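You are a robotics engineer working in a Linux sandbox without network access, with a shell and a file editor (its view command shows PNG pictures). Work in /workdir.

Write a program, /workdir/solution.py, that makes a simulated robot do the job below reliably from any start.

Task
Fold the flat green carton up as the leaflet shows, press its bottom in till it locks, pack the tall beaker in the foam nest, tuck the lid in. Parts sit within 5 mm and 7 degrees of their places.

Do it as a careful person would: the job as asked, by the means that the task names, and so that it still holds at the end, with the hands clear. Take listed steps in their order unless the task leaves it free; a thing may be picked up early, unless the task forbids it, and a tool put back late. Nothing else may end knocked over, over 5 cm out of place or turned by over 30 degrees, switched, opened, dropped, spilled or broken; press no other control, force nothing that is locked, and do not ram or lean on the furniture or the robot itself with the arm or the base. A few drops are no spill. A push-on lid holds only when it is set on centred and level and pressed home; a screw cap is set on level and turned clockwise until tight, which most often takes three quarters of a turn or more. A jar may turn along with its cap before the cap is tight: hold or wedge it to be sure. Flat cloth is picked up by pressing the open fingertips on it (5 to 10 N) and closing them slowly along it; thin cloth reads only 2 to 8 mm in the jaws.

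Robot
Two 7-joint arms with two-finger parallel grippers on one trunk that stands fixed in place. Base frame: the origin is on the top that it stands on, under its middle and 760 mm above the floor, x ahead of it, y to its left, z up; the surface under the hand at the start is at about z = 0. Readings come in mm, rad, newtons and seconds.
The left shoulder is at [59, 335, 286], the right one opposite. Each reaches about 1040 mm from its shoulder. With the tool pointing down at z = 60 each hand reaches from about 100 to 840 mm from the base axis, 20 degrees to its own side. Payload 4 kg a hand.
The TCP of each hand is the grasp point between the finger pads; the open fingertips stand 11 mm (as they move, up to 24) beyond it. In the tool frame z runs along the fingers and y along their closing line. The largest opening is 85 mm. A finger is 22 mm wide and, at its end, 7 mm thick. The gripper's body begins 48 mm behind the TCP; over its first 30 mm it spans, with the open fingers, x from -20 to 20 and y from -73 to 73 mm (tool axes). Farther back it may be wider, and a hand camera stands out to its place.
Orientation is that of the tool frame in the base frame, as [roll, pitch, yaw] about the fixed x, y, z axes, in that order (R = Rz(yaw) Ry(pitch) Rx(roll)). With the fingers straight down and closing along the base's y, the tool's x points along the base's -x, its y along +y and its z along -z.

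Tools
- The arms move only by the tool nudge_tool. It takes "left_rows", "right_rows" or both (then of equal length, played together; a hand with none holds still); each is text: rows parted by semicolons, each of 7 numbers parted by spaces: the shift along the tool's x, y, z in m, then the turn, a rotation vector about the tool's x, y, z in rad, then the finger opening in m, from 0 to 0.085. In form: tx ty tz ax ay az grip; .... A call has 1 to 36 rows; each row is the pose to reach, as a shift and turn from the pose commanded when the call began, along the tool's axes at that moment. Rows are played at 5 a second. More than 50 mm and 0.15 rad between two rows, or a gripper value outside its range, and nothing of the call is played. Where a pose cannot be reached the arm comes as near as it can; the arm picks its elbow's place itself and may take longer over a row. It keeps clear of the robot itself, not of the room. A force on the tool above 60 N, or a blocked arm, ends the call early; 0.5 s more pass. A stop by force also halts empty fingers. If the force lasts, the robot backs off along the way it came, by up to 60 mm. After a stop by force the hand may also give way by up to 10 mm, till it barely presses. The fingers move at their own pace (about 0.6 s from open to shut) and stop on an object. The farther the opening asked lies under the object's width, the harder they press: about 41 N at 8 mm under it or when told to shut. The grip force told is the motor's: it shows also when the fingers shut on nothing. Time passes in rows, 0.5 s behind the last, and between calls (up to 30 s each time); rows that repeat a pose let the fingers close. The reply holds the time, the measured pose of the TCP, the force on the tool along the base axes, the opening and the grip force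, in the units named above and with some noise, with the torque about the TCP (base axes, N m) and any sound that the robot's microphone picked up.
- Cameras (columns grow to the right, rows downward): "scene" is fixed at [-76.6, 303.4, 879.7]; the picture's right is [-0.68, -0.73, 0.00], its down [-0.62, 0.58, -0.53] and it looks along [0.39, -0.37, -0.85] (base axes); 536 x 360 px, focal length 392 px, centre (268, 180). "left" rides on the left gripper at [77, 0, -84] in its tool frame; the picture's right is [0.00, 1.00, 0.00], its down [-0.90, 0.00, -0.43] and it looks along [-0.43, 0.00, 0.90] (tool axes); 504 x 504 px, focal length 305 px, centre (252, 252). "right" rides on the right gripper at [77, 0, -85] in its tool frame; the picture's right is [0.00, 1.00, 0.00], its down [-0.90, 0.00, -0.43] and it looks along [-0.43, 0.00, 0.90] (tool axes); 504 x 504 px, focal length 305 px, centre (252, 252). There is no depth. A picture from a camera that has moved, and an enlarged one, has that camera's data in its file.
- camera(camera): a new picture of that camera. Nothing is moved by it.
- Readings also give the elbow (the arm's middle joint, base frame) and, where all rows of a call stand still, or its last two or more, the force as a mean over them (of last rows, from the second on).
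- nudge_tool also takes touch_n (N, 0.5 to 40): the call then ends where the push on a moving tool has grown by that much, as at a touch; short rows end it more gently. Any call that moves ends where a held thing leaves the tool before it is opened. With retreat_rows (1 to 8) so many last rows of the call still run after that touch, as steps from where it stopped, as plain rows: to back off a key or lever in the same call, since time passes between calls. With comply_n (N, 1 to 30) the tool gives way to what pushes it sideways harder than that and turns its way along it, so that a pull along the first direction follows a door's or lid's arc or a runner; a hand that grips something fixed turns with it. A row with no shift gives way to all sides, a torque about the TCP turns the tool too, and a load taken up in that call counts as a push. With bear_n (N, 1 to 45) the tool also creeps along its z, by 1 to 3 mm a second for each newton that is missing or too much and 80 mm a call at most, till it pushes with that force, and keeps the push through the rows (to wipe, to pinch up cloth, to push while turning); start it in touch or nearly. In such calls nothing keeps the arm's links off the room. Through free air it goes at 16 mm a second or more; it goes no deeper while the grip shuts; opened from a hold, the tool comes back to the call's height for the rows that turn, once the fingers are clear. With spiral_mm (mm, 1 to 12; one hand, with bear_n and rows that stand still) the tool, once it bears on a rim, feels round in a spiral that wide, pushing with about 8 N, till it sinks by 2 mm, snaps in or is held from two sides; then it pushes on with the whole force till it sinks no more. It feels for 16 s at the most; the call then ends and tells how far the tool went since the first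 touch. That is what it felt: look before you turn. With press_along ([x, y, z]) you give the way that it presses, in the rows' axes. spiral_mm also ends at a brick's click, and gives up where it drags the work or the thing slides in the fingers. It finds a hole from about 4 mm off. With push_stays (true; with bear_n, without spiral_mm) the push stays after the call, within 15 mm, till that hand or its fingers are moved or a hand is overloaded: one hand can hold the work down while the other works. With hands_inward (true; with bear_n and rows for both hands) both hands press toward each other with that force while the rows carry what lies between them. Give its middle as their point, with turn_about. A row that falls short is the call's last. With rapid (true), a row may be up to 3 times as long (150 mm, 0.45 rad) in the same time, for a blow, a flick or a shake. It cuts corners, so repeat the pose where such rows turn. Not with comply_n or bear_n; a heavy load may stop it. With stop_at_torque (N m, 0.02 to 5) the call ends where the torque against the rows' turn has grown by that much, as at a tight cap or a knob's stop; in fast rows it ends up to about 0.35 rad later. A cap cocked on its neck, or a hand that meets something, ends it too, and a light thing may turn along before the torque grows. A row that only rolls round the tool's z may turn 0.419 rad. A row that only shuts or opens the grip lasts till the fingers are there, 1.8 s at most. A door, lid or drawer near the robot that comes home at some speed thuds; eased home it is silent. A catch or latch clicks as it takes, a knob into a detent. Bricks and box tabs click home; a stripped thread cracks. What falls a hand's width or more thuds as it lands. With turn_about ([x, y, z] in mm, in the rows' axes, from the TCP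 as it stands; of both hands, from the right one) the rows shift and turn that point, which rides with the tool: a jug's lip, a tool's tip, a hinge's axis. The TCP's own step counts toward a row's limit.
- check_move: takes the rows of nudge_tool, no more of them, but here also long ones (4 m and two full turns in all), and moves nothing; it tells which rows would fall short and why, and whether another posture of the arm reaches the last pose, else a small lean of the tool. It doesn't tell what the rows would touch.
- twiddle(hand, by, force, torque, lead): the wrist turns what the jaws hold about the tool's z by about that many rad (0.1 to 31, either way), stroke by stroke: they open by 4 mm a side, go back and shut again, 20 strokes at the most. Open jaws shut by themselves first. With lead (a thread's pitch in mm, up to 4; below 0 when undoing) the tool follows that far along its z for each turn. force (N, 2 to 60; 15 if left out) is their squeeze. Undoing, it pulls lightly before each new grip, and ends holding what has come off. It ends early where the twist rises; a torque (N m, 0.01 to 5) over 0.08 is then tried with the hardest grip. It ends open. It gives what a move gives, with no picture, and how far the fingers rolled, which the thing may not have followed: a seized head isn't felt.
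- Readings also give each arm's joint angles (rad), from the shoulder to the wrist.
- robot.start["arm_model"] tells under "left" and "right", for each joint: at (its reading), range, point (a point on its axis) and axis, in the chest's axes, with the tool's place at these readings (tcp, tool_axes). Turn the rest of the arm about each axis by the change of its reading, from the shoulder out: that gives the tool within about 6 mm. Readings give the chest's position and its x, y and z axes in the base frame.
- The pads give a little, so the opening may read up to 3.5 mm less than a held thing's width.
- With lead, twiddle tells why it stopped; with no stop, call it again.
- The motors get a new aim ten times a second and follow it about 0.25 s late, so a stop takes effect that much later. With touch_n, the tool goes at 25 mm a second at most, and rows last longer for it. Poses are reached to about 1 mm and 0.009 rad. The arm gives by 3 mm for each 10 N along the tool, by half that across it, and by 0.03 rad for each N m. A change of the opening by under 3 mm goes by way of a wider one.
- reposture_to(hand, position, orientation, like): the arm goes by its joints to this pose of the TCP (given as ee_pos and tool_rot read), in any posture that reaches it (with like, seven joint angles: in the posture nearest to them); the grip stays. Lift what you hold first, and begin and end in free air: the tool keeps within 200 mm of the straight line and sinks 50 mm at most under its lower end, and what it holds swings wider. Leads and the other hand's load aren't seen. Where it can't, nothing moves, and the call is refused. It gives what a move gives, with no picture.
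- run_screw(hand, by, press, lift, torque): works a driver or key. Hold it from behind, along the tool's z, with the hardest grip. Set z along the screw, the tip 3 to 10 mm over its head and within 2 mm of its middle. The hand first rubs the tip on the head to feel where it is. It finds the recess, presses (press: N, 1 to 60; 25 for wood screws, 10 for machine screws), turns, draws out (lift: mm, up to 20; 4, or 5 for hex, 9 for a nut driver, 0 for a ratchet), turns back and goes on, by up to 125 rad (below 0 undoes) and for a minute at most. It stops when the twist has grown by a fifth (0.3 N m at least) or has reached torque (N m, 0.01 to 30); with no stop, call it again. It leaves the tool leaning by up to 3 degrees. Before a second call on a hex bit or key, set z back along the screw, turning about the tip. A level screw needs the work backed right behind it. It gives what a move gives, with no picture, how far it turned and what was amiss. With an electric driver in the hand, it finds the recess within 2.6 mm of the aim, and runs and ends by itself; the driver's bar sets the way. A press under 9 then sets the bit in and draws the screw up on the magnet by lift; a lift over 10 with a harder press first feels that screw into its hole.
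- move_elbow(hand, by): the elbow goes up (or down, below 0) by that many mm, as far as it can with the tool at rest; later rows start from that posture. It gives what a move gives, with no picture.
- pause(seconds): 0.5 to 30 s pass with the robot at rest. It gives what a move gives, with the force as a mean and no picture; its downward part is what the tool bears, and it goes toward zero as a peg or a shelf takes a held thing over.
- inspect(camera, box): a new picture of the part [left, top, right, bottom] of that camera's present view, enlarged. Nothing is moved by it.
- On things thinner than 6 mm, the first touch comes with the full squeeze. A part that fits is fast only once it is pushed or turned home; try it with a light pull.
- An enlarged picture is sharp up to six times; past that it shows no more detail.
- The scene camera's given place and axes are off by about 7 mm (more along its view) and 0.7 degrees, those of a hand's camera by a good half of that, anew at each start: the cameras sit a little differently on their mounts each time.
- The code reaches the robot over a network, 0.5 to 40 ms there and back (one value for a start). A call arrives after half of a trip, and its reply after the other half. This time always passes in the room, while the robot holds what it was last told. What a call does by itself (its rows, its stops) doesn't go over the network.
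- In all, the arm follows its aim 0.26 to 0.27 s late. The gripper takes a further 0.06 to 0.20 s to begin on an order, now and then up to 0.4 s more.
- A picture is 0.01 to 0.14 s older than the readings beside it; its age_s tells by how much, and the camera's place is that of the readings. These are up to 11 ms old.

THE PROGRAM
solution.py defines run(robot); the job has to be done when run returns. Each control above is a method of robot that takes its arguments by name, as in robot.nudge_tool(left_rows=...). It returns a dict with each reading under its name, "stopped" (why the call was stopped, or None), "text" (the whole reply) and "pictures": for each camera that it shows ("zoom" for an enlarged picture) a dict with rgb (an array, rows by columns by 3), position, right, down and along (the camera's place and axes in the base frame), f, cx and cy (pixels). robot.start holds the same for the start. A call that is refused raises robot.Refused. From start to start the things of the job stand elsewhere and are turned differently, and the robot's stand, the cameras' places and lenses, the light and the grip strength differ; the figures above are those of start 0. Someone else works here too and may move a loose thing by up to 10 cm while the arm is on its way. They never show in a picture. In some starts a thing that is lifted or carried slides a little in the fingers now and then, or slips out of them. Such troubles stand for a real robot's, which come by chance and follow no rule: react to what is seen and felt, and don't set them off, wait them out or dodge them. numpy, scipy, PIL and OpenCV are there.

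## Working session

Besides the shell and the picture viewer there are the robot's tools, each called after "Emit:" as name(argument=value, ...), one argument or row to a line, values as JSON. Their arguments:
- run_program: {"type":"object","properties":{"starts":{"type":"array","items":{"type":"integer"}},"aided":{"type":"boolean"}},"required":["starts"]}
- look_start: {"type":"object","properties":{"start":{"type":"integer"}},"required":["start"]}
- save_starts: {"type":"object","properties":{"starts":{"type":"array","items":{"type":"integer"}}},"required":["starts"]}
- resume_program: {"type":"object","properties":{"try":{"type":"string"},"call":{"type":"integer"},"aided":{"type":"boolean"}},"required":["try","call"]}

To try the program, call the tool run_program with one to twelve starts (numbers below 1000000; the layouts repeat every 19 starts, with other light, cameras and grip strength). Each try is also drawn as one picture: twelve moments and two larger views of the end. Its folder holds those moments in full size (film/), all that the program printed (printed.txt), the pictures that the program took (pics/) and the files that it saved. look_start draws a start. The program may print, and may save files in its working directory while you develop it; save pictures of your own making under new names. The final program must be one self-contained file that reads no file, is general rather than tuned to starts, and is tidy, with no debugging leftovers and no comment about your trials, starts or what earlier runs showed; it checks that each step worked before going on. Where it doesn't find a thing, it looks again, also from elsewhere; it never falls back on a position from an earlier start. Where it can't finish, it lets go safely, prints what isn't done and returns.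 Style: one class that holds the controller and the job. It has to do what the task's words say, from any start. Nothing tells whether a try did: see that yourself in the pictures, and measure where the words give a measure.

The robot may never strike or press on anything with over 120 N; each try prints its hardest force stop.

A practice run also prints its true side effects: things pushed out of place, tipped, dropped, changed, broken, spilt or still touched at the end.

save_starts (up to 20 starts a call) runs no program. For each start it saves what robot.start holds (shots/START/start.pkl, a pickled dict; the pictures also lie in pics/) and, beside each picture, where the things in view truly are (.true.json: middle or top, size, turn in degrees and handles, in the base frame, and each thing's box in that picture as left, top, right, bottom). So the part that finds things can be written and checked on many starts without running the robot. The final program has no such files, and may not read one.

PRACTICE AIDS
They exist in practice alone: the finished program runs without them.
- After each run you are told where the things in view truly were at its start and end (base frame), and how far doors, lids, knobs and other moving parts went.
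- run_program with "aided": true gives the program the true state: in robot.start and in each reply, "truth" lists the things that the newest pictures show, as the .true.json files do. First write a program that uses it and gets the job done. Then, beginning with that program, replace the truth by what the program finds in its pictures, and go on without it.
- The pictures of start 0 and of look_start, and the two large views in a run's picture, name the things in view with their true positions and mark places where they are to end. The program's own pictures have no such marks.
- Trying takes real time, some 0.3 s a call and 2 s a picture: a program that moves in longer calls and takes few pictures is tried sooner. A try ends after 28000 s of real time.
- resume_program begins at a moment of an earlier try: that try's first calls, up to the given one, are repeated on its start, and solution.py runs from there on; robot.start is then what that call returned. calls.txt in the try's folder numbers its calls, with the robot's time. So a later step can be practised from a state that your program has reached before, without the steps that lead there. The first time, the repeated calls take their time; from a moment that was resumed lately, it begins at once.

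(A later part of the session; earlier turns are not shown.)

Emit:
run_program(
  starts=[2021,2022,2023,2024,2025,2026,2027,2028,2029,2030,2031,2032],
)

```text
start 2021: the program ran to its end; ended at 427 s after 238 calls; force stops 0; side effects: none; picture: runs/047_start2021/film.png
truly, at the start (base frame, mm): green beaker carton middle [310.0, 337.0, 0.0], turned -103.0 degrees; foam nest middle [211.0, 68.0, 32.0], turned -96.0 degrees; tall beaker middle [371.0, 66.0, 54.0], turned 52.0 degrees; tuck flap middle [622.0, 79.0, 270.0], turned to 78.0 degrees (shut 90.0, open 0.0); gift carton blank middle [400.0, 575.0, 38.0], turned -90.0 degrees; gift carton blank middle [387.0, 573.0, 33.0], turned -93.0 degrees; tuck flap middle [619.0, 551.0, 141.0], turned to 87.0 degrees (shut 90.0, open 0.0); second hooked bottom flap middle [323.0, 553.0, 38.0], turned to 3.6 degrees (shut 90.0, open 0.0); gift carton blank middle [373.0, 568.0, 30.0], turned -98.0 degrees; second hooked bottom flap middle [320.0, 561.0, 35.0], turned to 3.2 degrees (shut 90.0, open 0.0); bottom tongue flap middle [315.0, 574.0, 40.0], turned to -3.5 degrees (shut 90.0, open 0.0); front wall middle [618.0, 79.0, 178.0], turned to 90.0 degrees (shut 0.0, open 90.0); tuck flap middle [620.0, 435.0, 133.0], turned to 86.0 degrees (shut 90.0, open 0.0); bottom tongue flap middle [312.0, 581.0, 37.0], turned to -3.7 degrees (shut 90.0, open 0.0); second hooked bottom flap middle [309.0, 557.0, 31.0], turned to 2.5 degrees (shut 90.0, open 0.0); lid middle [481.0, 553.0, 25.0], turned to 5.1 degrees (shut 90.0, open -15.0)
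truly, at the end (base frame, mm): green beaker carton middle [383.0, 186.0, 60.0], turned 176.0 degrees; green beaker carton lid middle [386.0, 236.0, 120.0], turned to 89.9 degrees (shut 90.0, open 0.0); green beaker carton first dust flap middle [352.0, 241.0, 119.0], turned to 89.7 degrees (shut 90.0, open 0.0); green beaker carton tuck flap middle [389.0, 283.0, 110.0], turned to 99.2 degrees (shut 90.0, open 0.0); tuck flap middle [607.0, 313.0, 235.0], turned to 63.0 degrees (shut 90.0, open 0.0); green beaker carton front wall middle [388.0, 286.0, 58.0], turned to 89.3 degrees (shut 90.0, open 4.0); front wall middle [611.0, 313.0, 178.0], turned to 89.9 degrees (shut 0.0, open 90.0); green beaker carton side wall middle [331.0, 239.0, 59.0], turned to 89.3 degrees (shut 90.0, open 4.0); front wall middle [616.0, 196.0, 178.0], turned to 89.9 degrees (shut 0.0, open 90.0); lid middle [660.0, 313.0, 242.0], turned to 87.2 degrees (shut 90.0, open -15.0); tuck flap middle [622.0, 79.0, 270.0], turned to 78.0 degrees (shut 90.0, open 0.0); tuck flap middle [613.0, 317.0, 111.0], turned to 58.0 degrees (shut 90.0, open 0.0); tuck flap middle [612.0, 202.0, 111.0], turned to 58.0 degrees (shut 90.0, open 0.0); green beaker carton notched bottom flap middle [386.0, 256.0, 3.0], turned to 89.8 degrees (shut 90.0, open 0.0); front wall middle [618.0, 79.0, 178.0], turned to 90.0 degrees (shut 0.0, open 90.0); notched bottom flap middle [646.0, 196.0, 122.0], turned to 89.9 degrees (shut 90.0, open 0.0)
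truly, parts that move: tuck flap turns from 90 (shut) to 0 (open) degrees: 78 at the start, 78 to 78 on the way, 78 at the end; tuck flap turns from 90 (shut) to 0 (open) degrees: 87 at the start, 87 to 87 on the way, 87 at the end; second hooked bottom flap turns from 90 (shut) to 0 (open) degrees: 3.6 at the start, 3.6 to 3.6 on the way, 3.6 at the end; second hooked bottom flap turns from 90 (shut) to 0 (open) degrees: 3.2 at the start, 3.2 to 3.2 on the way, 3.2 at the end; bottom tongue flap turns from 90 (shut) to 0 (open) degrees: -3.5 at the start, -3.5 to -3.5 on the way, -3.5 at the end; front wall turns from 0 (shut) to 90 (open) degrees: 90 at the start, 89.9 to 90 on the way, 89.9 at the end; tuck flap turns from 90 (shut) to 0 (open) degrees: 86 at the start, 86 to 86 on the way, 86 at the end; bottom tongue flap turns from 90 (shut) to 0 (open) degrees: -3.7 at the start, -3.7 to -3.7 on the way, -3.7 at the end

start 2022: the program ran to its end; ended at 437 s after 240 calls; force stops 0; side effects: none; picture: runs/047_start2022/film.png
truly, at the start (base frame, mm): green beaker carton middle [366.0, 385.0, 0.0], turned 26.0 degrees; foam nest middle [258.0, 169.0, 32.0], turned 20.0 degrees; tall beaker middle [439.0, 134.0, 54.0], turned -166.0 degrees; tuck flap middle [607.0, 413.0, 235.0], turned to 63.0 degrees (shut 90.0, open 0.0); count key middle [239.0, -8.0, 37.0], slid to -0.0 (shut 0.0, open 5.0); zero key middle [239.0, -47.0, 37.0], slid to -0.0 (shut 0.0, open 5.0); tally counter middle [255.0, -25.0, 23.0], turned -90.0 degrees; beaker board middle [360.0, 111.0, 4.0], turned -98.0 degrees; front wall middle [611.0, 413.0, 178.0], turned to 89.9 degrees (shut 0.0, open 90.0); boxed beaker leaflet middle [585.0,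 -53.0, 124.0], turned -90.0 degrees; tuck flap middle [620.0, 535.0, 133.0], turned to 86.0 degrees (shut 90.0, open 0.0); tuck flap middle [622.0, 179.0, 270.0], turned to 78.0 degrees (shut 90.0, open 0.0); front wall middle [618.0, 179.0, 178.0], turned to 90.0 degrees (shut 0.0, open 90.0); other side wall middle [661.0, 468.0, 180.0], turned to 89.9 degrees (shut 0.0, open 90.0); tuck flap middle [618.0, 651.0, 141.0], turned to 87.0 degrees (shut 90.0, open 0.0); second hooked bottom flap middle [323.0, 653.0, 38.0], turned to 3.6 degrees (shut 90.0, open 0.0)
truly, at the end (base frame, mm): green beaker carton middle [386.0, 210.0, 60.0], turned -180.0 degrees; green beaker carton lid middle [386.0, 259.0, 121.0], turned to 88.8 degrees (shut 90.0, open 0.0); green beaker carton first dust flap middle [351.0, 262.0, 119.0], turned to 89.1 degrees (shut 90.0, open 0.0); green beaker carton tuck flap middle [386.0, 307.0, 112.0], turned to 97.5 degrees (shut 90.0, open 0.0); green beaker carton front wall middle [384.0, 309.0, 58.0], turned to 89.3 degrees (shut 90.0, open 4.0); front wall middle [616.0, 296.0, 178.0], turned to 89.9 degrees (shut 0.0, open 90.0); green beaker carton side wall middle [331.0, 259.0, 59.0], turned to 89.3 degrees (shut 90.0, open 4.0); green beaker carton other side wall middle [440.0, 260.0, 59.0], turned to 89.3 degrees (shut 90.0, open 4.0); front wall middle [618.0, 179.0, 178.0], turned to 90.0 degrees (shut 0.0, open 90.0); lid middle [660.0, 413.0, 242.0], turned to 87.2 degrees (shut 90.0, open -15.0); tuck flap middle [612.0, 303.0, 111.0], turned to 58.0 degrees (shut 90.0, open 0.0); side wall middle [666.0, 242.0, 179.0], turned to 89.9 degrees (shut 0.0, open 90.0); green beaker carton notched bottom flap middle [385.0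, 279.0, 3.0], turned to 89.8 degrees (shut 90.0, open 0.0); other side wall middle [669.0, 233.0, 179.0], turned to 90.0 degrees (shut 0.0, open 90.0); first dust flap middle [665.0, 144.0, 242.0], turned to 80.0 degrees (shut 90.0, open 0.0); notched bottom flap middle [646.0, 296.0, 122.0], turned to 89.9 degrees (shut 90.0, open 0.0)
truly, parts that move: tuck flap turns from 90 (shut) to 0 (open) degrees: 63 at the start, 63 to 63 on the way, 63 at the end; count key slides from 0 (shut) to 5 (open) mm: -0 at the start, -0 to -0 on the way, -0 at the end; zero key slides from 0 (shut) to 5 (open) mm: -0 at the start, -0 to -0 on the way, -0 at the end; front wall turns from 0 (shut) to 90 (open) degrees: 89.9 at the start, 89.9 to 89.9 on the way, 89.9 at the end; tuck flap turns from 90 (shut) to 0 (open) degrees: 86 at the start, 86 to 86 on the way, 86 at the end; tuck flap turns from 90 (shut) to 0 (open) degrees: 78 at the start, 78 to 78 on the way, 78 at the end; front wall turns from 0 (shut) to 90 (open) degrees: 90 at the start, 90 to 90 on the way, 90 at the end; other side wall turns from 0 (shut) to 90 (open) degrees: 89.9 at the start, 89.9 to 90 on the way, 90 at the end

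start 2023: the program ran to its end; ended at 450 s after 246 calls; force stops 0; side effects: none; picture: runs/047_start2023/film.png
truly, at the start (base frame, mm): green beaker carton middle [264.0, 116.0, 0.0], turned -21.0 degrees; tall beaker middle [340.0, -157.0, 54.0], turned 87.0 degrees; side wall middle [667.0, -176.0, 179.0], turned to 90.0 degrees (shut 0.0, open 90.0); first dust flap middle [665.0, -156.0, 242.0], turned to 80.0 degrees (shut 90.0, open 0.0); tuck flap middle [607.0, 113.0, 235.0], turned to 63.0 degrees (shut 90.0, open 0.0); tuck flap middle [622.0, -121.0, 270.0], turned to 78.0 degrees (shut 90.0, open 0.0); boxed beaker leaflet middle [649.0, -365.0, 124.0], turned -92.0 degrees; front wall middle [618.0, -121.0, 178.0], turned to 90.0 degrees (shut 0.0, open 90.0); lid middle [672.0, -122.0, 259.0], turned to 67.0 degrees (shut 90.0, open -15.0); front wall middle [611.0, 113.0, 178.0], turned to 89.9 degrees (shut 0.0, open 90.0); tuck flap middle [612.0, -115.0, 111.0], turned to 58.0 degrees (shut 90.0, open 0.0); lid middle [660.0, 113.0, 242.0], turned to 87.2 degrees (shut 90.0, open -15.0); notched bottom flap middle [648.0, -121.0, 123.0], turned to 89.8 degrees (shut 90.0, open 0.0); tuck flap middle [620.0, -4.0, 267.0], turned to 87.0 degrees (shut 90.0, open 0.0); second dust flap middle [666.0, -87.0, 242.0], turned to 80.0 degrees (shut 90.0, open 0.0); lid middle [666.0, -115.0, 120.0], turned to 90.1 degrees (shut 90.0, open -15.0)
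truly, at the end (base frame, mm): green beaker carton middle [383.0, 130.0, 60.0], turned 177.0 degrees; green beaker carton lid middle [386.0, 180.0, 120.0], turned to 90.0 degrees (shut 90.0, open 0.0); green beaker carton first dust flap middle [351.0, 185.0, 119.0], turned to 89.7 degrees (shut 90.0, open 0.0); green beaker carton tuck flap middle [388.0, 227.0, 110.0], turned to 98.8 degrees (shut 90.0, open 0.0); tuck flap middle [607.0, 113.0, 235.0], turned to 63.0 degrees (shut 90.0, open 0.0); green beaker carton front wall middle [387.0, 230.0, 58.0], turned to 89.3 degrees (shut 90.0, open 4.0); green beaker carton side wall middle [331.0, 183.0, 59.0], turned to 89.3 degrees (shut 90.0, open 4.0); green beaker carton other side wall middle [440.0, 177.0, 59.0], turned to 89.3 degrees (shut 90.0, open 4.0); front wall middle [611.0, 113.0, 178.0], turned to 89.9 degrees (shut 0.0, open 90.0); tuck flap middle [620.0, 235.0, 133.0], turned to 86.0 degrees (shut 90.0, open 0.0); other side wall middle [661.0, 168.0, 180.0], turned to 89.9 degrees (shut 0.0, open 90.0); second hooked bottom flap middle [323.0, 353.0, 38.0], turned to 3.6 degrees (shut 90.0, open 0.0); tuck flap middle [618.0, 351.0, 141.0], turned to 87.0 degrees (shut 90.0, open 0.0); gift carton blank middle [400.0, 375.0, 38.0], turned -90.0 degrees; tuck flap middle [620.0, -4.0, 267.0], turned to 87.0 degrees (shut 90.0, open 0.0); tuck flap middle [613.0, 118.0, 111.0], turned to 58.0 degrees (shut 90.0, open 0.0)
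truly, parts that move: side wall turns from 0 (shut) to 90 (open) degrees: 90 at the start, 89.9 to 90 on the way, 89.9 at the end; first dust flap turns from 90 (shut) to 0 (open) degrees: 80 at the start, 80 to 88.5 on the way, 80 at the end; tuck flap turns from 90 (shut) to 0 (open) degrees: 63 at the start, 63 to 63 on the way, 63 at the end; tuck flap turns from 90 (shut) to 0 (open) degrees: 78 at the start, 78 to 78 on the way, 78 at the end; front wall turns from 0 (shut) to 90 (open) degrees: 90 at the start, 90 to 90 on the way, 90 at the end; lid turns from 90 (shut) to -15 (open) degrees: 67 at the start, 67 to 67 on the way, 67 at the end; front wall turns from 0 (shut) to 90 (open) degrees: 89.9 at the start, 89.9 to 89.9 on the way, 89.9 at the end; tuck flap turns from 90 (shut) to 0 (open) degrees: 58 at the start, 58 to 58 on the way, 58 at the end

start 2024: the program ran to its end; ended at 426 s after 241 calls; force stops 0; side effects: none; picture: runs/047_start2024/film.png
truly, at the start (base frame, mm): foam nest middle [212.0, -129.0, 32.0], turned -85.0 degrees; tall beaker middle [326.0, -71.0, 54.0], turned -164.0 degrees; first dust flap middle [615.0, -106.0, 242.0], turned to 80.0 degrees (shut 90.0, open 0.0); tuck flap middle [572.0, -71.0, 270.0], turned to 78.0 degrees (shut 90.0, open 0.0); tuck flap middle [557.0, 163.0, 235.0], turned to 63.0 degrees (shut 90.0, open 0.0); side wall middle [617.0, -126.0, 179.0], turned to 90.0 degrees (shut 0.0, open 90.0); front wall middle [568.0, -71.0, 178.0], turned to 90.0 degrees (shut 0.0, open 90.0); second dust flap middle [608.0, 197.0, 239.0], turned to 88.5 degrees (shut 90.0, open 0.0); lid middle [622.0, -72.0, 259.0], turned to 67.0 degrees (shut 90.0, open -15.0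); lid middle [610.0, 163.0, 242.0], turned to 87.2 degrees (shut 90.0, open -15.0); front wall middle [561.0, 163.0, 178.0], turned to 89.9 degrees (shut 0.0, open 90.0); tuck flap middle [562.0, -65.0, 111.0], turned to 58.0 degrees (shut 90.0, open 0.0); other side wall middle [611.0, 218.0, 180.0], turned to 89.9 degrees (shut 0.0, open 90.0); notched bottom flap middle [598.0, -71.0, 123.0], turned to 89.8 degrees (shut 90.0, open 0.0); boxed beaker leaflet middle [535.0, -303.0, 124.0], turned -90.0 degrees; lid middle [616.0, -65.0, 120.0], turned to 90.1 degrees (shut 90.0, open -15.0)
truly, at the end (base frame, mm): green beaker carton lid middle [385.0, 207.0, 120.0], turned to 90.0 degrees (shut 90.0, open 0.0); tuck flap middle [557.0, 163.0, 235.0], turned to 63.0 degrees (shut 90.0, open 0.0); green beaker carton first dust flap middle [350.0, 212.0, 119.0], turned to 89.7 degrees (shut 90.0, open 0.0); green beaker carton tuck flap middle [387.0, 254.0, 110.0], turned to 97.8 degrees (shut 90.0, open 0.0); front wall middle [561.0, 163.0, 178.0], turned to 89.9 degrees (shut 0.0, open 90.0); lid middle [610.0, 163.0, 242.0], turned to 87.2 degrees (shut 90.0, open -15.0); green beaker carton front wall middle [386.0, 257.0, 58.0], turned to 89.3 degrees (shut 90.0, open 4.0); tuck flap middle [570.0, 285.0, 133.0], turned to 86.0 degrees (shut 90.0, open 0.0); other side wall middle [611.0, 218.0, 180.0], turned to 89.9 degrees (shut 0.0, open 90.0); green beaker carton other side wall middle [439.0, 205.0, 59.0], turned to 89.3 degrees (shut 90.0, open 4.0); tuck flap middle [570.0, 46.0, 267.0], turned to 87.0 degrees (shut 90.0, open 0.0); tuck flap middle [563.0, 168.0, 111.0], turned to 58.0 degrees (shut 90.0, open 0.0); second dust flap middle [613.0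, 81.0, 242.0], turned to 80.0 degrees (shut 90.0, open 0.0); tuck flap middle [568.0, 401.0, 141.0], turned to 87.0 degrees (shut 90.0, open 0.0); notched bottom flap middle [591.0, 164.0, 122.0], turned to 89.9 degrees (shut 90.0, open 0.0); lid middle [620.0, 283.0, 131.0], turned to 76.5 degrees (shut 90.0, open -15.0)
truly, parts that move: first dust flap turns from 90 (shut) to 0 (open) degrees: 80 at the start, 80 to 82 on the way, 80 at the end; tuck flap turns from 90 (shut) to 0 (open) degrees: 78 at the start, 78 to 78 on the way, 78 at the end; tuck flap turns from 90 (shut) to 0 (open) degrees: 63 at the start, 63 to 63 on the way, 63 at the end; side wall turns from 0 (shut) to 90 (open) degrees: 90 at the start, 89.9 to 90 on the way, 89.9 at the end; front wall turns from 0 (shut) to 90 (open) degrees: 90 at the start, 90 to 90 on the way, 90 at the end; second dust flap turns from 90 (shut) to 0 (open) degrees: 88.5 at the start, 80 to 88.5 on the way, 80 at the end; lid turns from 90 (shut) to -15 (open) degrees: 67 at the start, 67 to 67 on the way, 67 at the end; lid turns from 90 (shut) to -15 (open) degrees: 87.2 at the start, 87.2 to 87.2 on the way, 87.2 at the end

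start 2025: the program ran to its end; ended at 424 s after 232 calls; force stops 0; side effects: none; picture: runs/047_start2025/film.png
truly, at the start (base frame, mm): green beaker carton middle [293.0, 244.0, 0.0], turned 117.0 degrees; foam nest middle [184.0, -6.0, 32.0], turned 133.0 degrees; tall beaker middle [336.0, 36.0, 54.0], turned 90.0 degrees; tuck flap middle [572.0, 29.0, 270.0], turned to 78.0 degrees (shut 90.0, open 0.0); tuck flap middle [557.0, 263.0, 235.0], turned to 63.0 degrees (shut 90.0, open 0.0); tuck flap middle [570.0, 385.0, 133.0], turned to 86.0 degrees (shut 90.0, open 0.0); tuck flap middle [568.0, 501.0, 141.0], turned to 87.0 degrees (shut 90.0, open 0.0); front wall middle [561.0, 263.0, 178.0], turned to 89.9 degrees (shut 0.0, open 90.0); second dust flap middle [608.0, 297.0, 239.0], turned to 88.5 degrees (shut 90.0, open 0.0); tuck flap middle [570.0, 146.0, 267.0], turned to 87.0 degrees (shut 90.0, open 0.0); other side wall middle [612.0, 317.0, 180.0], turned to 89.9 degrees (shut 0.0, open 90.0); front wall middle [568.0, 29.0, 178.0], turned to 90.0 degrees (shut 0.0, open 90.0); lid middle [610.0, 263.0, 242.0], turned to 87.2 degrees (shut 90.0, open -15.0); lid middle [620.0, 383.0, 131.0], turned to 76.5 degrees (shut 90.0, open -15.0); first dust flap middle [611.0, 465.0, 121.0], turned to 82.0 degrees (shut 90.0, open 0.0); first dust flap middle [615.0, -6.0, 242.0], turned to 80.0 degrees (shut 90.0, open 0.0)
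truly, at the end (base frame, mm): green beaker carton middle [427.0, 163.0, 60.0], turned 177.0 degrees; tuck flap middle [565.0, 265.0, 234.0], turned to 59.0 degrees (shut 90.0, open 0.0); tuck flap middle [570.0, 146.0, 267.0], turned to 87.0 degrees (shut 90.0, open 0.0); front wall middle [569.0, 265.0, 178.0], turned to 89.8 degrees (shut 0.0, open 90.0); lid middle [619.0, 265.0, 241.0], turned to 88.5 degrees (shut 90.0, open -15.0); green beaker carton lid middle [430.0, 212.0, 120.0], turned to 90.0 degrees (shut 90.0, open 0.0); second dust flap middle [613.0, 181.0, 242.0], turned to 80.0 degrees (shut 90.0, open 0.0); green beaker carton first dust flap middle [395.0, 218.0, 119.0], turned to 89.7 degrees (shut 90.0, open 0.0); green beaker carton tuck flap middle [433.0, 260.0, 110.0], turned to 98.0 degrees (shut 90.0, open 0.0); lid middle [619.0, 146.0, 258.0], turned to 68.5 degrees (shut 90.0, open -15.0); front wall middle [566.0, 146.0, 178.0], turned to 89.9 degrees (shut 0.0, open 90.0); other side wall middle [616.0, 201.0, 179.0], turned to 89.9 degrees (shut 0.0, open 90.0); side wall middle [619.0, 211.0, 179.0], turned to 89.8 degrees (shut 0.0, open 90.0); first dust flap middle [613.0, 111.0, 242.0], turned to 80.0 degrees (shut 90.0, open 0.0); other side wall middle [618.0, 320.0, 179.0], turned to 89.8 degrees (shut 0.0, open 90.0); tuck flap middle [566.0, 268.0, 111.0], turned to 58.0 degrees (shut 90.0, open 0.0)
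truly, parts that move: tuck flap turns from 90 (shut) to 0 (open) degrees: 78 at the start, 78 to 78 on the way, 78 at the end; tuck flap turns from 90 (shut) to 0 (open) degrees: 63 at the start, 63 to 63 on the way, 63 at the end; tuck flap turns from 90 (shut) to 0 (open) degrees: 86 at the start, 86 to 86 on the way, 86 at the end; tuck flap turns from 90 (shut) to 0 (open) degrees: 87 at the start, 87 to 87 on the way, 87 at the end; front wall turns from 0 (shut) to 90 (open) degrees: 89.9 at the start, 89.9 to 89.9 on the way, 89.9 at the end; second dust flap turns from 90 (shut) to 0 (open) degrees: 88.5 at the start, 80 to 88.5 on the way, 80 at the end; tuck flap turns from 90 (shut) to 0 (open) degrees: 87 at the start, 87 to 87 on the way, 87 at the end; other side wall turns from 0 (shut) to 90 (open) degrees: 89.9 at the start, 89.9 to 89.9 on the way, 89.9 at the end

start 2026: the program ran to its end; ended at 442 s after 247 calls; force stops 0; side effects: none; picture: runs/047_start2026/film.png
truly, at the start (base frame, mm): green beaker carton middle [367.0, 103.0, 0.0], turned 138.0 degrees; foam nest middle [214.0, -166.0, 32.0], turned 139.0 degrees; tall beaker middle [393.0, -140.0, 54.0], turned -90.0 degrees; tuck flap middle [607.0, 113.0, 235.0], turned to 63.0 degrees (shut 90.0, open 0.0); front wall middle [611.0, 113.0, 178.0], turned to 89.9 degrees (shut 0.0, open 90.0); tuck flap middle [622.0, -121.0, 270.0], turned to 78.0 degrees (shut 90.0, open 0.0); tuck flap middle [620.0, -4.0, 267.0], turned to 87.0 degrees (shut 90.0, open 0.0); lid middle [660.0, 113.0, 242.0], turned to 87.2 degrees (shut 90.0, open -15.0); second dust flap middle [663.0, 31.0, 242.0], turned to 80.0 degrees (shut 90.0, open 0.0); front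 wall middle [616.0, -4.0, 178.0], turned to 89.9 degrees (shut 0.0, open 90.0); other side wall middle [661.0, 168.0, 180.0], turned to 89.9 degrees (shut 0.0, open 90.0); front wall middle [618.0, -121.0, 178.0], turned to 90.0 degrees (shut 0.0, open 90.0); tuck flap middle [613.0, 118.0, 111.0], turned to 58.0 degrees (shut 90.0, open 0.0); first dust flap middle [665.0, -156.0, 242.0], turned to 80.0 degrees (shut 90.0, open 0.0); side wall middle [660.0, 58.0, 179.0], turned to 89.9 degrees (shut 0.0, open 90.0); tuck flap middle [620.0, 235.0, 133.0], turned to 86.0 degrees (shut 90.0, open 0.0)
truly, at the end (base frame, mm): green beaker carton middle [378.0, 133.0, 60.0], turned 176.0 degrees; green beaker carton lid middle [381.0, 182.0, 120.0], turned to 90.0 degrees (shut 90.0, open 0.0); green beaker carton first dust flap middle [347.0, 188.0, 119.0], turned to 89.7 degrees (shut 90.0, open 0.0); green beaker carton tuck flap middle [384.0, 230.0, 110.0], turned to 98.5 degrees (shut 90.0, open 0.0); tuck flap middle [607.0, 113.0, 235.0], turned to 63.0 degrees (shut 90.0, open 0.0); green beaker carton front wall middle [383.0, 232.0, 58.0], turned to 89.3 degrees (shut 90.0, open 4.0); green beaker carton side wall middle [326.0, 186.0, 59.0], turned to 89.3 degrees (shut 90.0, open 4.0); green beaker carton other side wall middle [435.0, 179.0, 59.0], turned to 89.3 degrees (shut 90.0, open 4.0); front wall middle [611.0, 113.0, 178.0], turned to 89.9 degrees (shut 0.0, open 90.0); tuck flap middle [620.0, 235.0, 133.0], turned to 86.0 degrees (shut 90.0, open 0.0); lid middle [660.0, 113.0, 242.0], turned to 87.2 degrees (shut 90.0, open -15.0); other side wall middle [661.0, 168.0, 180.0], turned to 89.9 degrees (shut 0.0, open 90.0); second hooked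 bottom flap middle [323.0, 353.0, 38.0], turned to 3.6 degrees (shut 90.0, open 0.0); green beaker carton notched bottom flap middle [381.0, 203.0, 3.0], turned to 89.8 degrees (shut 90.0, open 0.0); gift carton blank middle [400.0, 375.0, 38.0], turned -90.0 degrees; tuck flap middle [618.0, 351.0, 141.0], turned to 87.0 degrees (shut 90.0, open 0.0)
truly, parts that move: tuck flap turns from 90 (shut) to 0 (open) degrees: 63 at the start, 63 to 63 on the way, 63 at the end; front wall turns from 0 (shut) to 90 (open) degrees: 89.9 at the start, 89.9 to 89.9 on the way, 89.9 at the end; tuck flap turns from 90 (shut) to 0 (open) degrees: 78 at the start, 78 to 78 on the way, 78 at the end; tuck flap turns from 90 (shut) to 0 (open) degrees: 87 at the start, 87 to 87 on the way, 87 at the end; lid turns from 90 (shut) to -15 (open) degrees: 87.2 at the start, 2.4 to 87.2 on the way, 87.2 at the end; second dust flap turns from 90 (shut) to 0 (open) degrees: 80 at the start, 80 to 80 on the way, 80 at the end; front wall turns from 0 (shut) to 90 (open) degrees: 89.9 at the start, 89.9 to 89.9 on the way, 89.9 at the end; other side wall turns from 0 (shut) to 90 (open) degrees: 89.9 at the start, 89.9 to 90 on the way, 89.9 at the end

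start 2027: the program ran to its end; ended at 403 s after 226 calls; force stops 0; side effects: none; picture: runs/047_start2027/film.png
truly, at the start (base frame, mm): green beaker carton middle [325.0, 227.0, 1.0], turned -68.0 degrees; foam nest middle [207.0, 3.0, 32.0], turned -108.0 degrees; tall beaker middle [366.0, 45.0, 54.0], turned 104.0 degrees; tuck flap middle [619.0, 551.0, 141.0], turned to 87.0 degrees (shut 90.0, open 0.0); tuck flap middle [620.0, 435.0, 133.0], turned to 86.0 degrees (shut 90.0, open 0.0); tuck flap middle [607.0, 313.0, 235.0], turned to 63.0 degrees (shut 90.0, open 0.0); tuck flap middle [622.0, 79.0, 270.0], turned to 78.0 degrees (shut 90.0, open 0.0); lid middle [668.0, 549.0, 135.0], turned to 72.0 degrees (shut 90.0, open -15.0); first dust flap middle [661.0, 515.0, 121.0], turned to 82.0 degrees (shut 90.0, open 0.0); gift carton blank middle [400.0, 575.0, 38.0], turned -90.0 degrees; lid middle [481.0, 553.0, 25.0], turned to 5.1 degrees (shut 90.0, open -15.0); other side wall middle [662.0, 367.0, 180.0], turned to 89.9 degrees (shut 0.0, open 90.0); lid middle [509.0, 576.0, 32.0], turned to 6.8 degrees (shut 90.0, open -15.0); front wall middle [611.0, 313.0, 178.0], turned to 89.9 degrees (shut 0.0, open 90.0); lid middle [496.0, 568.0, 27.0], turned to 5.6 degrees (shut 90.0, open -15.0); gift carton blank middle [387.0, 573.0, 33.0], turned -93.0 degrees
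truly, at the end (base frame, mm): green beaker carton middle [387.0, 176.0, 60.0], turned 178.0 degrees; green beaker carton lid middle [389.0, 225.0, 120.0], turned to 90.0 degrees (shut 90.0, open 0.0); green beaker carton first dust flap middle [354.0, 230.0, 119.0], turned to 89.7 degrees (shut 90.0, open 0.0); green beaker carton tuck flap middle [391.0, 273.0, 110.0], turned to 96.9 degrees (shut 90.0, open 0.0); tuck flap middle [607.0, 313.0, 235.0], turned to 63.0 degrees (shut 90.0, open 0.0); tuck flap middle [620.0, 196.0, 267.0], turned to 87.0 degrees (shut 90.0, open 0.0); green beaker carton front wall middle [390.0, 275.0, 58.0], turned to 89.3 degrees (shut 90.0, open 4.0); front wall middle [611.0, 313.0, 178.0], turned to 89.9 degrees (shut 0.0, open 90.0); green beaker carton side wall middle [334.0, 227.0, 59.0], turned to 89.3 degrees (shut 90.0, open 4.0); green beaker carton other side wall middle [443.0, 223.0, 59.0], turned to 89.3 degrees (shut 90.0, open 4.0); front wall middle [616.0, 196.0, 178.0], turned to 89.9 degrees (shut 0.0, open 90.0); first dust flap middle [657.0, 278.0, 239.0], turned to 88.5 degrees (shut 90.0, open 0.0); lid middle [660.0, 313.0, 242.0], turned to 87.2 degrees (shut 90.0, open -15.0); second dust flap middle [663.0, 231.0, 242.0], turned to 80.0 degrees (shut 90.0, open 0.0); lid middle [669.0, 196.0, 258.0], turned to 68.5 degrees (shut 90.0, open -15.0); tuck flap middle [622.0, 79.0, 270.0], turned to 78.0 degrees (shut 90.0, open 0.0)
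truly, parts that move: tuck flap turns from 90 (shut) to 0 (open) degrees: 87 at the start, 87 to 87 on the way, 87 at the end; tuck flap turns from 90 (shut) to 0 (open) degrees: 86 at the start, 86 to 86 on the way, 86 at the end; tuck flap turns from 90 (shut) to 0 (open) degrees: 63 at the start, 63 to 63 on the way, 63 at the end; tuck flap turns from 90 (shut) to 0 (open) degrees: 78 at the start, 78 to 78 on the way, 78 at the end; lid turns from 90 (shut) to -15 (open) degrees: 72 at the start, 72 to 72 on the way, 72 at the end; first dust flap turns from 90 (shut) to 0 (open) degrees: 82 at the start, 80 to 88.5 on the way, 88.5 at the end; lid turns from 90 (shut) to -15 (open) degrees: 5.1 at the start, 5.1 to 5.1 on the way, 5.1 at the end; other side wall turns from 0 (shut) to 90 (open) degrees: 89.9 at the start, 89.9 to 89.9 on the way, 89.9 at the end

start 2028: the program ran to its end; ended at 414 s after 229 calls; force stops 0; side effects: none; picture: runs/047_start2028/film.png
truly, at the start (base frame, mm): green beaker carton middle [250.0, 344.0, 0.0], turned 36.0 degrees; foam nest middle [159.0, 147.0, 32.0], turned 5.0 degrees; tall beaker middle [351.0, 91.0, 54.0], turned -157.0 degrees; tuck flap middle [557.0, 413.0, 235.0], turned to 63.0 degrees (shut 90.0, open 0.0); second dust flap middle [608.0, 447.0, 239.0], turned to 88.5 degrees (shut 90.0, open 0.0); front wall middle [561.0, 413.0, 178.0], turned to 89.9 degrees (shut 0.0, open 90.0); lid middle [611.0, 413.0, 242.0], turned to 87.2 degrees (shut 90.0, open -15.0); other side wall middle [612.0, 467.0, 180.0], turned to 89.9 degrees (shut 0.0, open 90.0); tuck flap middle [570.0, 535.0, 133.0], turned to 86.0 degrees (shut 90.0, open 0.0); tuck flap middle [572.0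, 179.0, 270.0], turned to 78.0 degrees (shut 90.0, open 0.0); second dust flap middle [613.0, 331.0, 242.0], turned to 80.0 degrees (shut 90.0, open 0.0); tuck flap middle [563.0, 417.0, 111.0], turned to 58.0 degrees (shut 90.0, open 0.0); notched bottom flap middle [591.0, 413.0, 122.0], turned to 89.9 degrees (shut 90.0, open 0.0); other side wall middle [616.0, 351.0, 179.0], turned to 89.9 degrees (shut 0.0, open 90.0); first dust flap middle [615.0, 144.0, 242.0], turned to 80.0 degrees (shut 90.0, open 0.0); front wall middle [566.0, 296.0, 178.0], turned to 89.9 degrees (shut 0.0, open 90.0)
truly, at the end (base frame, mm): green beaker carton middle [338.0, 229.0, 60.0], turned 176.0 degrees; green beaker carton lid middle [341.0, 278.0, 120.0], turned to 90.0 degrees (shut 90.0, open 0.0); green beaker carton first dust flap middle [306.0, 284.0, 119.0], turned to 89.7 degrees (shut 90.0, open 0.0); green beaker carton tuck flap middle [344.0, 325.0, 110.0], turned to 98.4 degrees (shut 90.0, open 0.0); green beaker carton front wall middle [343.0, 328.0, 58.0], turned to 89.3 degrees (shut 90.0, open 4.0); front wall middle [566.0, 296.0, 178.0], turned to 89.9 degrees (shut 0.0, open 90.0); tuck flap middle [572.0, 179.0, 270.0], turned to 78.0 degrees (shut 90.0, open 0.0); green beaker carton side wall middle [286.0, 282.0, 59.0], turned to 89.3 degrees (shut 90.0, open 4.0); green beaker carton other side wall middle [395.0, 274.0, 59.0], turned to 89.3 degrees (shut 90.0, open 4.0); first dust flap middle [613.0, 261.0, 242.0], turned to 80.0 degrees (shut 90.0, open 0.0); front wall middle [568.0, 179.0, 178.0], turned to 90.0 degrees (shut 0.0, open 90.0); tuck flap middle [562.0, 302.0, 111.0], turned to 58.0 degrees (shut 90.0, open 0.0); side wall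 middle [616.0, 241.0, 179.0], turned to 89.9 degrees (shut 0.0, open 90.0); green beaker carton notched bottom flap middle [341.0, 298.0, 3.0], turned to 89.8 degrees (shut 90.0, open 0.0); other side wall middle [619.0, 233.0, 179.0], turned to 90.0 degrees (shut 0.0, open 90.0); notched bottom flap middle [596.0, 296.0, 122.0], turned to 89.9 degrees (shut 90.0, open 0.0)
truly, parts that move: tuck flap turns from 90 (shut) to 0 (open) degrees: 63 at the start, 63 to 63 on the way, 63 at the end; second dust flap turns from 90 (shut) to 0 (open) degrees: 88.5 at the start, 88.5 to 88.5 on the way, 88.5 at the end; front wall turns from 0 (shut) to 90 (open) degrees: 89.9 at the start, 89.9 to 89.9 on the way, 89.9 at the end; lid turns from 90 (shut) to -15 (open) degrees: 87.2 at the start, 67 to 90.1 on the way, 67 at the end; other side wall turns from 0 (shut) to 90 (open) degrees: 89.9 at the start, 89.9 to 89.9 on the way, 89.9 at the end; tuck flap turns from 90 (shut) to 0 (open) degrees: 86 at the start, 86 to 86 on the way, 86 at the end; tuck flap turns from 90 (shut) to 0 (open) degrees: 78 at the start, 78 to 78 on the way, 78 at the end; second dust flap turns from 90 (shut) to 0 (open) degrees: 80 at the start, 80 to 80 on the way, 80 at the end

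start 2029: the program ran to its end; ended at 428 s after 244 calls; force stops 0; side effects: none; picture: runs/047_start2029/film.png
truly, at the start (base frame, mm): green beaker carton middle [378.0, 250.0, 0.0], turned 179.0 degrees; foam nest middle [275.0, -30.0, 32.0], turned -90.0 degrees; tall beaker middle [372.0, 25.0, 54.0], turned 92.0 degrees; tuck flap middle [622.0, 29.0, 270.0], turned to 78.0 degrees (shut 90.0, open 0.0); front wall middle [618.0, 29.0, 178.0], turned to 90.0 degrees (shut 0.0, open 90.0); first dust flap middle [665.0, -6.0, 242.0], turned to 80.0 degrees (shut 90.0, open 0.0); tuck flap middle [612.0, 35.0, 111.0], turned to 58.0 degrees (shut 90.0, open 0.0); side wall middle [667.0, -26.0, 179.0], turned to 90.0 degrees (shut 0.0, open 90.0); lid middle [672.0, 28.0, 259.0], turned to 67.0 degrees (shut 90.0, open -15.0); notched bottom flap middle [648.0, 29.0, 123.0], turned to 89.8 degrees (shut 90.0, open 0.0); front wall middle [616.0, 146.0, 178.0], turned to 89.9 degrees (shut 0.0, open 90.0); first dust flap middle [662.0, 111.0, 242.0], turned to 80.0 degrees (shut 90.0, open 0.0); other side wall middle [669.0, 83.0, 179.0], turned to 90.0 degrees (shut 0.0, open 90.0); side wall middle [666.0, 92.0, 179.0], turned to 89.9 degrees (shut 0.0, open 90.0); lid middle [666.0, 35.0, 120.0], turned to 90.1 degrees (shut 90.0, open -15.0); front wall middle [616.0, 35.0, 58.0], turned to 90.0 degrees (shut 0.0, open 90.0)
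truly, at the end (base frame, mm): green beaker carton lid middle [389.0, 207.0, 120.0], turned to 90.0 degrees (shut 90.0, open 0.0); green beaker carton first dust flap middle [354.0, 213.0, 119.0], turned to 89.7 degrees (shut 90.0, open 0.0); green beaker carton tuck flap middle [392.0, 255.0, 110.0], turned to 96.9 degrees (shut 90.0, open 0.0); front wall middle [611.0, 263.0, 178.0], turned to 89.9 degrees (shut 0.0, open 90.0); green beaker carton front wall middle [391.0, 257.0, 58.0], turned to 89.3 degrees (shut 90.0, open 4.0); green beaker carton other side wall middle [443.0, 204.0, 59.0], turned to 89.3 degrees (shut 90.0, open 4.0); front wall middle [616.0, 146.0, 178.0], turned to 89.9 degrees (shut 0.0, open 90.0); tuck flap middle [613.0, 268.0, 111.0], turned to 58.0 degrees (shut 90.0, open 0.0); other side wall middle [666.0, 201.0, 179.0], turned to 89.9 degrees (shut 0.0, open 90.0); tuck flap middle [622.0, 29.0, 270.0], turned to 78.0 degrees (shut 90.0, open 0.0); tuck flap middle [612.0, 153.0, 111.0], turned to 58.0 degrees (shut 90.0, open 0.0); green beaker carton notched bottom flap middle [389.0, 228.0, 3.0], turned to 89.8 degrees (shut 90.0, open 0.0); notched bottom flap middle [646.0, 146.0, 122.0], turned to 89.9 degrees (shut 90.0, open 0.0); front wall middle [618.0, 29.0, 178.0], turned to 90.0 degrees (shut 0.0, open 90.0); front wall middle [617.0, 267.0, 58.0], turned to 90.0 degrees (shut 0.0, open 90.0); other side wall middle [669.0, 83.0, 179.0], turned to 90.0 degrees (shut 0.0, open 90.0)
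truly, parts that move: tuck flap turns from 90 (shut) to 0 (open) degrees: 78 at the start, 78 to 78 on the way, 78 at the end; front wall turns from 0 (shut) to 90 (open) degrees: 90 at the start, 90 to 90 on the way, 90 at the end; first dust flap turns from 90 (shut) to 0 (open) degrees: 80 at the start, 80 to 80 on the way, 80 at the end; tuck flap turns from 90 (shut) to 0 (open) degrees: 58 at the start, 58 to 58 on the way, 58 at the end; side wall turns from 0 (shut) to 90 (open) degrees: 90 at the start, 90 to 90 on the way, 90 at the end; lid turns from 90 (shut) to -15 (open) degrees: 67 at the start, 67 to 67 on the way, 67 at the end; notched bottom flap turns from 90 (shut) to 0 (open) degrees: 89.8 at the start, 89.8 to 89.9 on the way, 89.9 at the end; front wall turns from 0 (shut) to 90 (open) degrees: 89.9 at the start, 89.9 to 89.9 on the way, 89.9 at the end
insert nest: the nest caught on the rim

start 2030: the program ran to its end; ended at 424 s after 232 calls; force stops 0; side effects: none; picture: runs/047_start2030/film.png
truly, at the start (base frame, mm): green beaker carton middle [205.0, 151.0, 0.0], turned -2.0 degrees; foam nest middle [202.0, -112.0, 32.0], turned 101.0 degrees; tall beaker middle [303.0, -68.0, 54.0], turned -70.0 degrees; front wall middle [568.0, -71.0, 178.0], turned to 90.0 degrees (shut 0.0, open 90.0); first dust flap middle [614.0, -106.0, 242.0], turned to 80.0 degrees (shut 90.0, open 0.0); lid middle [622.0, -72.0, 259.0], turned to 67.0 degrees (shut 90.0, open -15.0); second dust flap middle [616.0, -37.0, 242.0], turned to 80.0 degrees (shut 90.0, open 0.0); tuck flap middle [562.0, -65.0, 111.0], turned to 58.0 degrees (shut 90.0, open 0.0); tuck flap middle [557.0, 163.0, 235.0], turned to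 63.0 degrees (shut 90.0, open 0.0); side wall middle [617.0, -126.0, 179.0], turned to 90.0 degrees (shut 0.0, open 90.0); second dust flap middle [608.0, 197.0, 239.0], turned to 88.5 degrees (shut 90.0, open 0.0); front wall middle [566.0, 46.0, 178.0], turned to 89.9 degrees (shut 0.0, open 90.0); notched bottom flap middle [598.0, -71.0, 123.0], turned to 89.8 degrees (shut 90.0, open 0.0); other side wall middle [619.0, -17.0, 179.0], turned to 90.0 degrees (shut 0.0, open 90.0); side wall middle [616.0, -9.0, 179.0], turned to 89.9 degrees (shut 0.0, open 90.0); tuck flap middle [570.0, 285.0, 133.0], turned to 86.0 degrees (shut 90.0, open 0.0)
truly, at the end (base frame, mm): green beaker carton lid middle [391.0, 235.0, 120.0], turned to 90.0 degrees (shut 90.0, open 0.0); green beaker carton first dust flap middle [357.0, 240.0, 119.0], turned to 89.7 degrees (shut 90.0, open 0.0); green beaker carton tuck flap middle [394.0, 283.0, 110.0], turned to 97.1 degrees (shut 90.0, open 0.0); tuck flap middle [557.0, 163.0, 235.0], turned to 63.0 degrees (shut 90.0, open 0.0); front wall middle [561.0, 163.0, 178.0], turned to 89.9 degrees (shut 0.0, open 90.0); lid middle [610.0, 163.0, 242.0], turned to 87.2 degrees (shut 90.0, open -15.0); tuck flap middle [570.0, 285.0, 133.0], turned to 86.0 degrees (shut 90.0, open 0.0); green beaker carton front wall middle [392.0, 285.0, 58.0], turned to 89.3 degrees (shut 90.0, open 4.0); other side wall middle [611.0, 217.0, 180.0], turned to 89.9 degrees (shut 0.0, open 90.0); green beaker carton other side wall middle [445.0, 233.0, 59.0], turned to 89.3 degrees (shut 90.0, open 4.0); tuck flap middle [563.0, 167.0, 111.0], turned to 58.0 degrees (shut 90.0, open 0.0); tuck flap middle [570.0, 46.0, 267.0], turned to 87.0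 degrees (shut 90.0, open 0.0); lid middle [620.0, 283.0, 131.0], turned to 76.5 degrees (shut 90.0, open -15.0); second dust flap middle [613.0, 81.0, 242.0], turned to 80.0 degrees (shut 90.0, open 0.0); notched bottom flap middle [591.0, 163.0, 122.0], turned to 89.9 degrees (shut 90.0, open 0.0); side wall middle [610.0, 108.0, 179.0], turned to 89.9 degrees (shut 0.0, open 90.0)
truly, parts that move: front wall turns from 0 (shut) to 90 (open) degrees: 90 at the start, 90 to 90 on the way, 90 at the end; first dust flap turns from 90 (shut) to 0 (open) degrees: 80 at the start, 80 to 88.5 on the way, 80 at the end; lid turns from 90 (shut) to -15 (open) degrees: 67 at the start, 2.4 to 87.2 on the way, 87.2 at the end; second dust flap turns from 90 (shut) to 0 (open) degrees: 80 at the start, 80 to 80 on the way, 80 at the end; tuck flap turns from 90 (shut) to 0 (open) degrees: 58 at the start, 58 to 58 on the way, 58 at the end; tuck flap turns from 90 (shut) to 0 (open) degrees: 63 at the start, 63 to 63 on the way, 63 at the end; side wall turns from 0 (shut) to 90 (open) degrees: 90 at the start, 90 to 90 on the way, 90 at the end; second dust flap turns from 90 (shut) to 0 (open) degrees: 88.5 at the start, 88.5 to 88.5 on the way, 88.5 at the end

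start 2031: the program ran to its end; ended at 436 s after 240 calls; force stops 0; side effects: none; picture: runs/047_start2031/film.png
truly, at the start (base frame, mm): green beaker carton middle [349.0, 408.0, 0.0], turned -175.0 degrees; foam nest middle [220.0, 149.0, 32.0], turned 174.0 degrees; tall beaker middle [319.0, 87.0, 54.0], turned 69.0 degrees; tuck flap middle [557.0, 413.0, 235.0], turned to 63.0 degrees (shut 90.0, open 0.0); tuck flap middle [570.0, 535.0, 133.0], turned to 86.0 degrees (shut 90.0, open 0.0); second dust flap middle [608.0, 447.0, 239.0], turned to 88.5 degrees (shut 90.0, open 0.0); front wall middle [561.0, 413.0, 178.0], turned to 89.9 degrees (shut 0.0, open 90.0); other side wall middle [612.0, 467.0, 180.0], turned to 89.9 degrees (shut 0.0, open 90.0); lid middle [611.0, 413.0, 242.0], turned to 87.2 degrees (shut 90.0, open -15.0); tuck flap middle [569.0, 651.0, 141.0], turned to 87.0 degrees (shut 90.0, open 0.0); lid middle [620.0, 533.0, 131.0], turned to 76.5 degrees (shut 90.0, open -15.0); tuck flap middle [563.0, 417.0, 111.0], turned to 58.0 degrees (shut 90.0, open 0.0); first dust flap middle [611.0, 615.0, 121.0], turned to 82.0 degrees (shut 90.0, open 0.0); notched bottom flap middle [591.0, 413.0, 122.0], turned to 89.9 degrees (shut 90.0, open 0.0); second dust flap middle [614.0, 451.0, 119.0], turned to 89.9 degrees (shut 90.0, open 0.0); front wall middle [569.0, 535.0, 58.0], turned to 90.0 degrees (shut 0.0, open 90.0)
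truly, at the end (base frame, mm): green beaker carton middle [341.0, 230.0, 60.0], turned 177.0 degrees; green beaker carton lid middle [344.0, 280.0, 121.0], turned to 88.6 degrees (shut 90.0, open 0.0); green beaker carton first dust flap middle [309.0, 285.0, 119.0], turned to 89.0 degrees (shut 90.0, open 0.0); green beaker carton tuck flap middle [347.0, 327.0, 113.0], turned to 97.7 degrees (shut 90.0, open 0.0); tuck flap middle [570.0, 296.0, 267.0], turned to 87.0 degrees (shut 90.0, open 0.0); tuck flap middle [557.0, 413.0, 235.0], turned to 63.0 degrees (shut 90.0, open 0.0); front wall middle [566.0, 296.0, 178.0], turned to 89.9 degrees (shut 0.0, open 90.0); green beaker carton front wall middle [346.0, 329.0, 58.0], turned to 89.3 degrees (shut 90.0, open 4.0); tuck flap middle [572.0, 179.0, 270.0], turned to 78.0 degrees (shut 90.0, open 0.0); green beaker carton side wall middle [289.0, 283.0, 59.0], turned to 89.3 degrees (shut 90.0, open 4.0); front wall middle [561.0, 413.0, 178.0], turned to 89.9 degrees (shut 0.0, open 90.0); second dust flap middle [613.0, 331.0, 242.0], turned to 80.0 degrees (shut 90.0, open 0.0); lid middle [619.0, 296.0, 258.0], turned to 68.5 degrees (shut 90.0, open -15.0); first dust flap middle [613.0, 261.0, 242.0], turned to 80.0 degrees (shut 90.0, open 0.0); lid middle [611.0, 413.0, 242.0], turned to 87.2 degrees (shut 90.0, open -15.0); second dust flap middle [616.0, 213.0, 242.0], turned to 80.0 degrees (shut 90.0, open 0.0)
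truly, parts that move: tuck flap turns from 90 (shut) to 0 (open) degrees: 63 at the start, 63 to 63 on the way, 63 at the end; tuck flap turns from 90 (shut) to 0 (open) degrees: 86 at the start, 86 to 86 on the way, 86 at the end; second dust flap turns from 90 (shut) to 0 (open) degrees: 88.5 at the start, 88.5 to 88.5 on the way, 88.5 at the end; front wall turns from 0 (shut) to 90 (open) degrees: 89.9 at the start, 89.9 to 89.9 on the way, 89.9 at the end; other side wall turns from 0 (shut) to 90 (open) degrees: 89.9 at the start, 89.9 to 90 on the way, 89.9 at the end; lid turns from 90 (shut) to -15 (open) degrees: 87.2 at the start, 87.2 to 87.2 on the way, 87.2 at the end; tuck flap turns from 90 (shut) to 0 (open) degrees: 87 at the start, 87 to 87 on the way, 87 at the end; lid turns from 90 (shut) to -15 (open) degrees: 76.5 at the start, 76.5 to 76.5 on the way, 76.5 at the end

start 2032: the program ran to its end; ended at 471 s after 260 calls; force stops 0; side effects: none; picture: runs/047_start2032/film.png
truly, at the start (base frame, mm): green beaker carton middle [424.0, 188.0, 0.0], turned 6.0 degrees; foam nest middle [211.0, -56.0, 32.0], turned 115.0 degrees; tall beaker middle [467.0, -102.0, 46.0], turned -108.0 degrees; tuck flap middle [607.0, 213.0, 235.0], turned to 63.0 degrees (shut 90.0, open 0.0); second dust flap middle [658.0, 247.0, 239.0], turned to 88.5 degrees (shut 90.0, open 0.0); front wall middle [611.0, 213.0, 178.0], turned to 89.9 degrees (shut 0.0, open 90.0); lid middle [660.0, 213.0, 242.0], turned to 87.2 degrees (shut 90.0, open -15.0); other side wall middle [662.0, 267.0, 180.0], turned to 89.9 degrees (shut 0.0, open 90.0); tuck flap middle [622.0, -21.0, 270.0], turned to 78.0 degrees (shut 90.0, open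 0.0); tuck flap middle [620.0, 335.0, 133.0], turned to 86.0 degrees (shut 90.0, open 0.0); tuck flap middle [613.0, 217.0, 111.0], turned to 58.0 degrees (shut 90.0, open 0.0); notched bottom flap middle [641.0, 213.0, 122.0], turned to 89.9 degrees (shut 90.0, open 0.0); tuck flap middle [620.0, 96.0, 267.0], turned to 87.0 degrees (shut 90.0, open 0.0); front wall middle [618.0, -21.0, 178.0], turned to 90.0 degrees (shut 0.0, open 90.0); second dust flap middle [663.0, 131.0, 242.0], turned to 80.0 degrees (shut 90.0, open 0.0); first dust flap middle [665.0, 299.0, 121.0], turned to 84.5 degrees (shut 90.0, open 0.0)
truly, at the end (base frame, mm): green beaker carton middle [386.0, 148.0, 60.0], turned 177.0 degrees; green beaker carton lid middle [389.0, 198.0, 120.0], turned to 90.0 degrees (shut 90.0, open 0.0); green beaker carton first dust flap middle [354.0, 203.0, 119.0], turned to 89.7 degrees (shut 90.0, open 0.0); green beaker carton tuck flap middle [392.0, 245.0, 110.0], turned to 98.1 degrees (shut 90.0, open 0.0); tuck flap middle [607.0, 213.0, 235.0], turned to 63.0 degrees (shut 90.0, open 0.0); front wall middle [611.0, 213.0, 178.0], turned to 89.9 degrees (shut 0.0, open 90.0); green beaker carton front wall middle [390.0, 248.0, 58.0], turned to 89.3 degrees (shut 90.0, open 4.0); green beaker carton side wall middle [334.0, 201.0, 59.0], turned to 89.3 degrees (shut 90.0, open 4.0); tuck flap middle [620.0, 96.0, 267.0], turned to 87.0 degrees (shut 90.0, open 0.0); green beaker carton other side wall middle [443.0, 195.0, 59.0], turned to 89.3 degrees (shut 90.0, open 4.0); lid middle [660.0, 213.0, 242.0], turned to 87.2 degrees (shut 90.0, open -15.0); second dust flap middle [663.0, 131.0, 242.0], turned to 80.0 degrees (shut 90.0, open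 0.0); front wall middle [616.0, 96.0, 178.0], turned to 89.9 degrees (shut 0.0, open 90.0); tuck flap middle [613.0, 217.0, 111.0], turned to 58.0 degrees (shut 90.0, open 0.0); tuck flap middle [620.0, 335.0, 133.0], turned to 86.0 degrees (shut 90.0, open 0.0); side wall middle [660.0, 158.0, 179.0], turned to 89.9 degrees (shut 0.0, open 90.0)
truly, parts that move: tuck flap turns from 90 (shut) to 0 (open) degrees: 63 at the start, 63 to 63 on the way, 63 at the end; second dust flap turns from 90 (shut) to 0 (open) degrees: 88.5 at the start, 88.5 to 88.5 on the way, 88.5 at the end; front wall turns from 0 (shut) to 90 (open) degrees: 89.9 at the start, 89.9 to 89.9 on the way, 89.9 at the end; lid turns from 90 (shut) to -15 (open) degrees: 87.2 at the start, 2.4 to 90.1 on the way, 87.2 at the end; other side wall turns from 0 (shut) to 90 (open) degrees: 89.9 at the start, 89.9 to 90 on the way, 90 at the end; tuck flap turns from 90 (shut) to 0 (open) degrees: 78 at the start, 78 to 78 on the way, 78 at the end; tuck flap turns from 90 (shut) to 0 (open) degrees: 86 at the start, 86 to 86 on the way, 86 at the end; tuck flap turns from 90 (shut) to 0 (open) degrees: 58 at the start, 58 to 58 on the way, 58 at the end
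```

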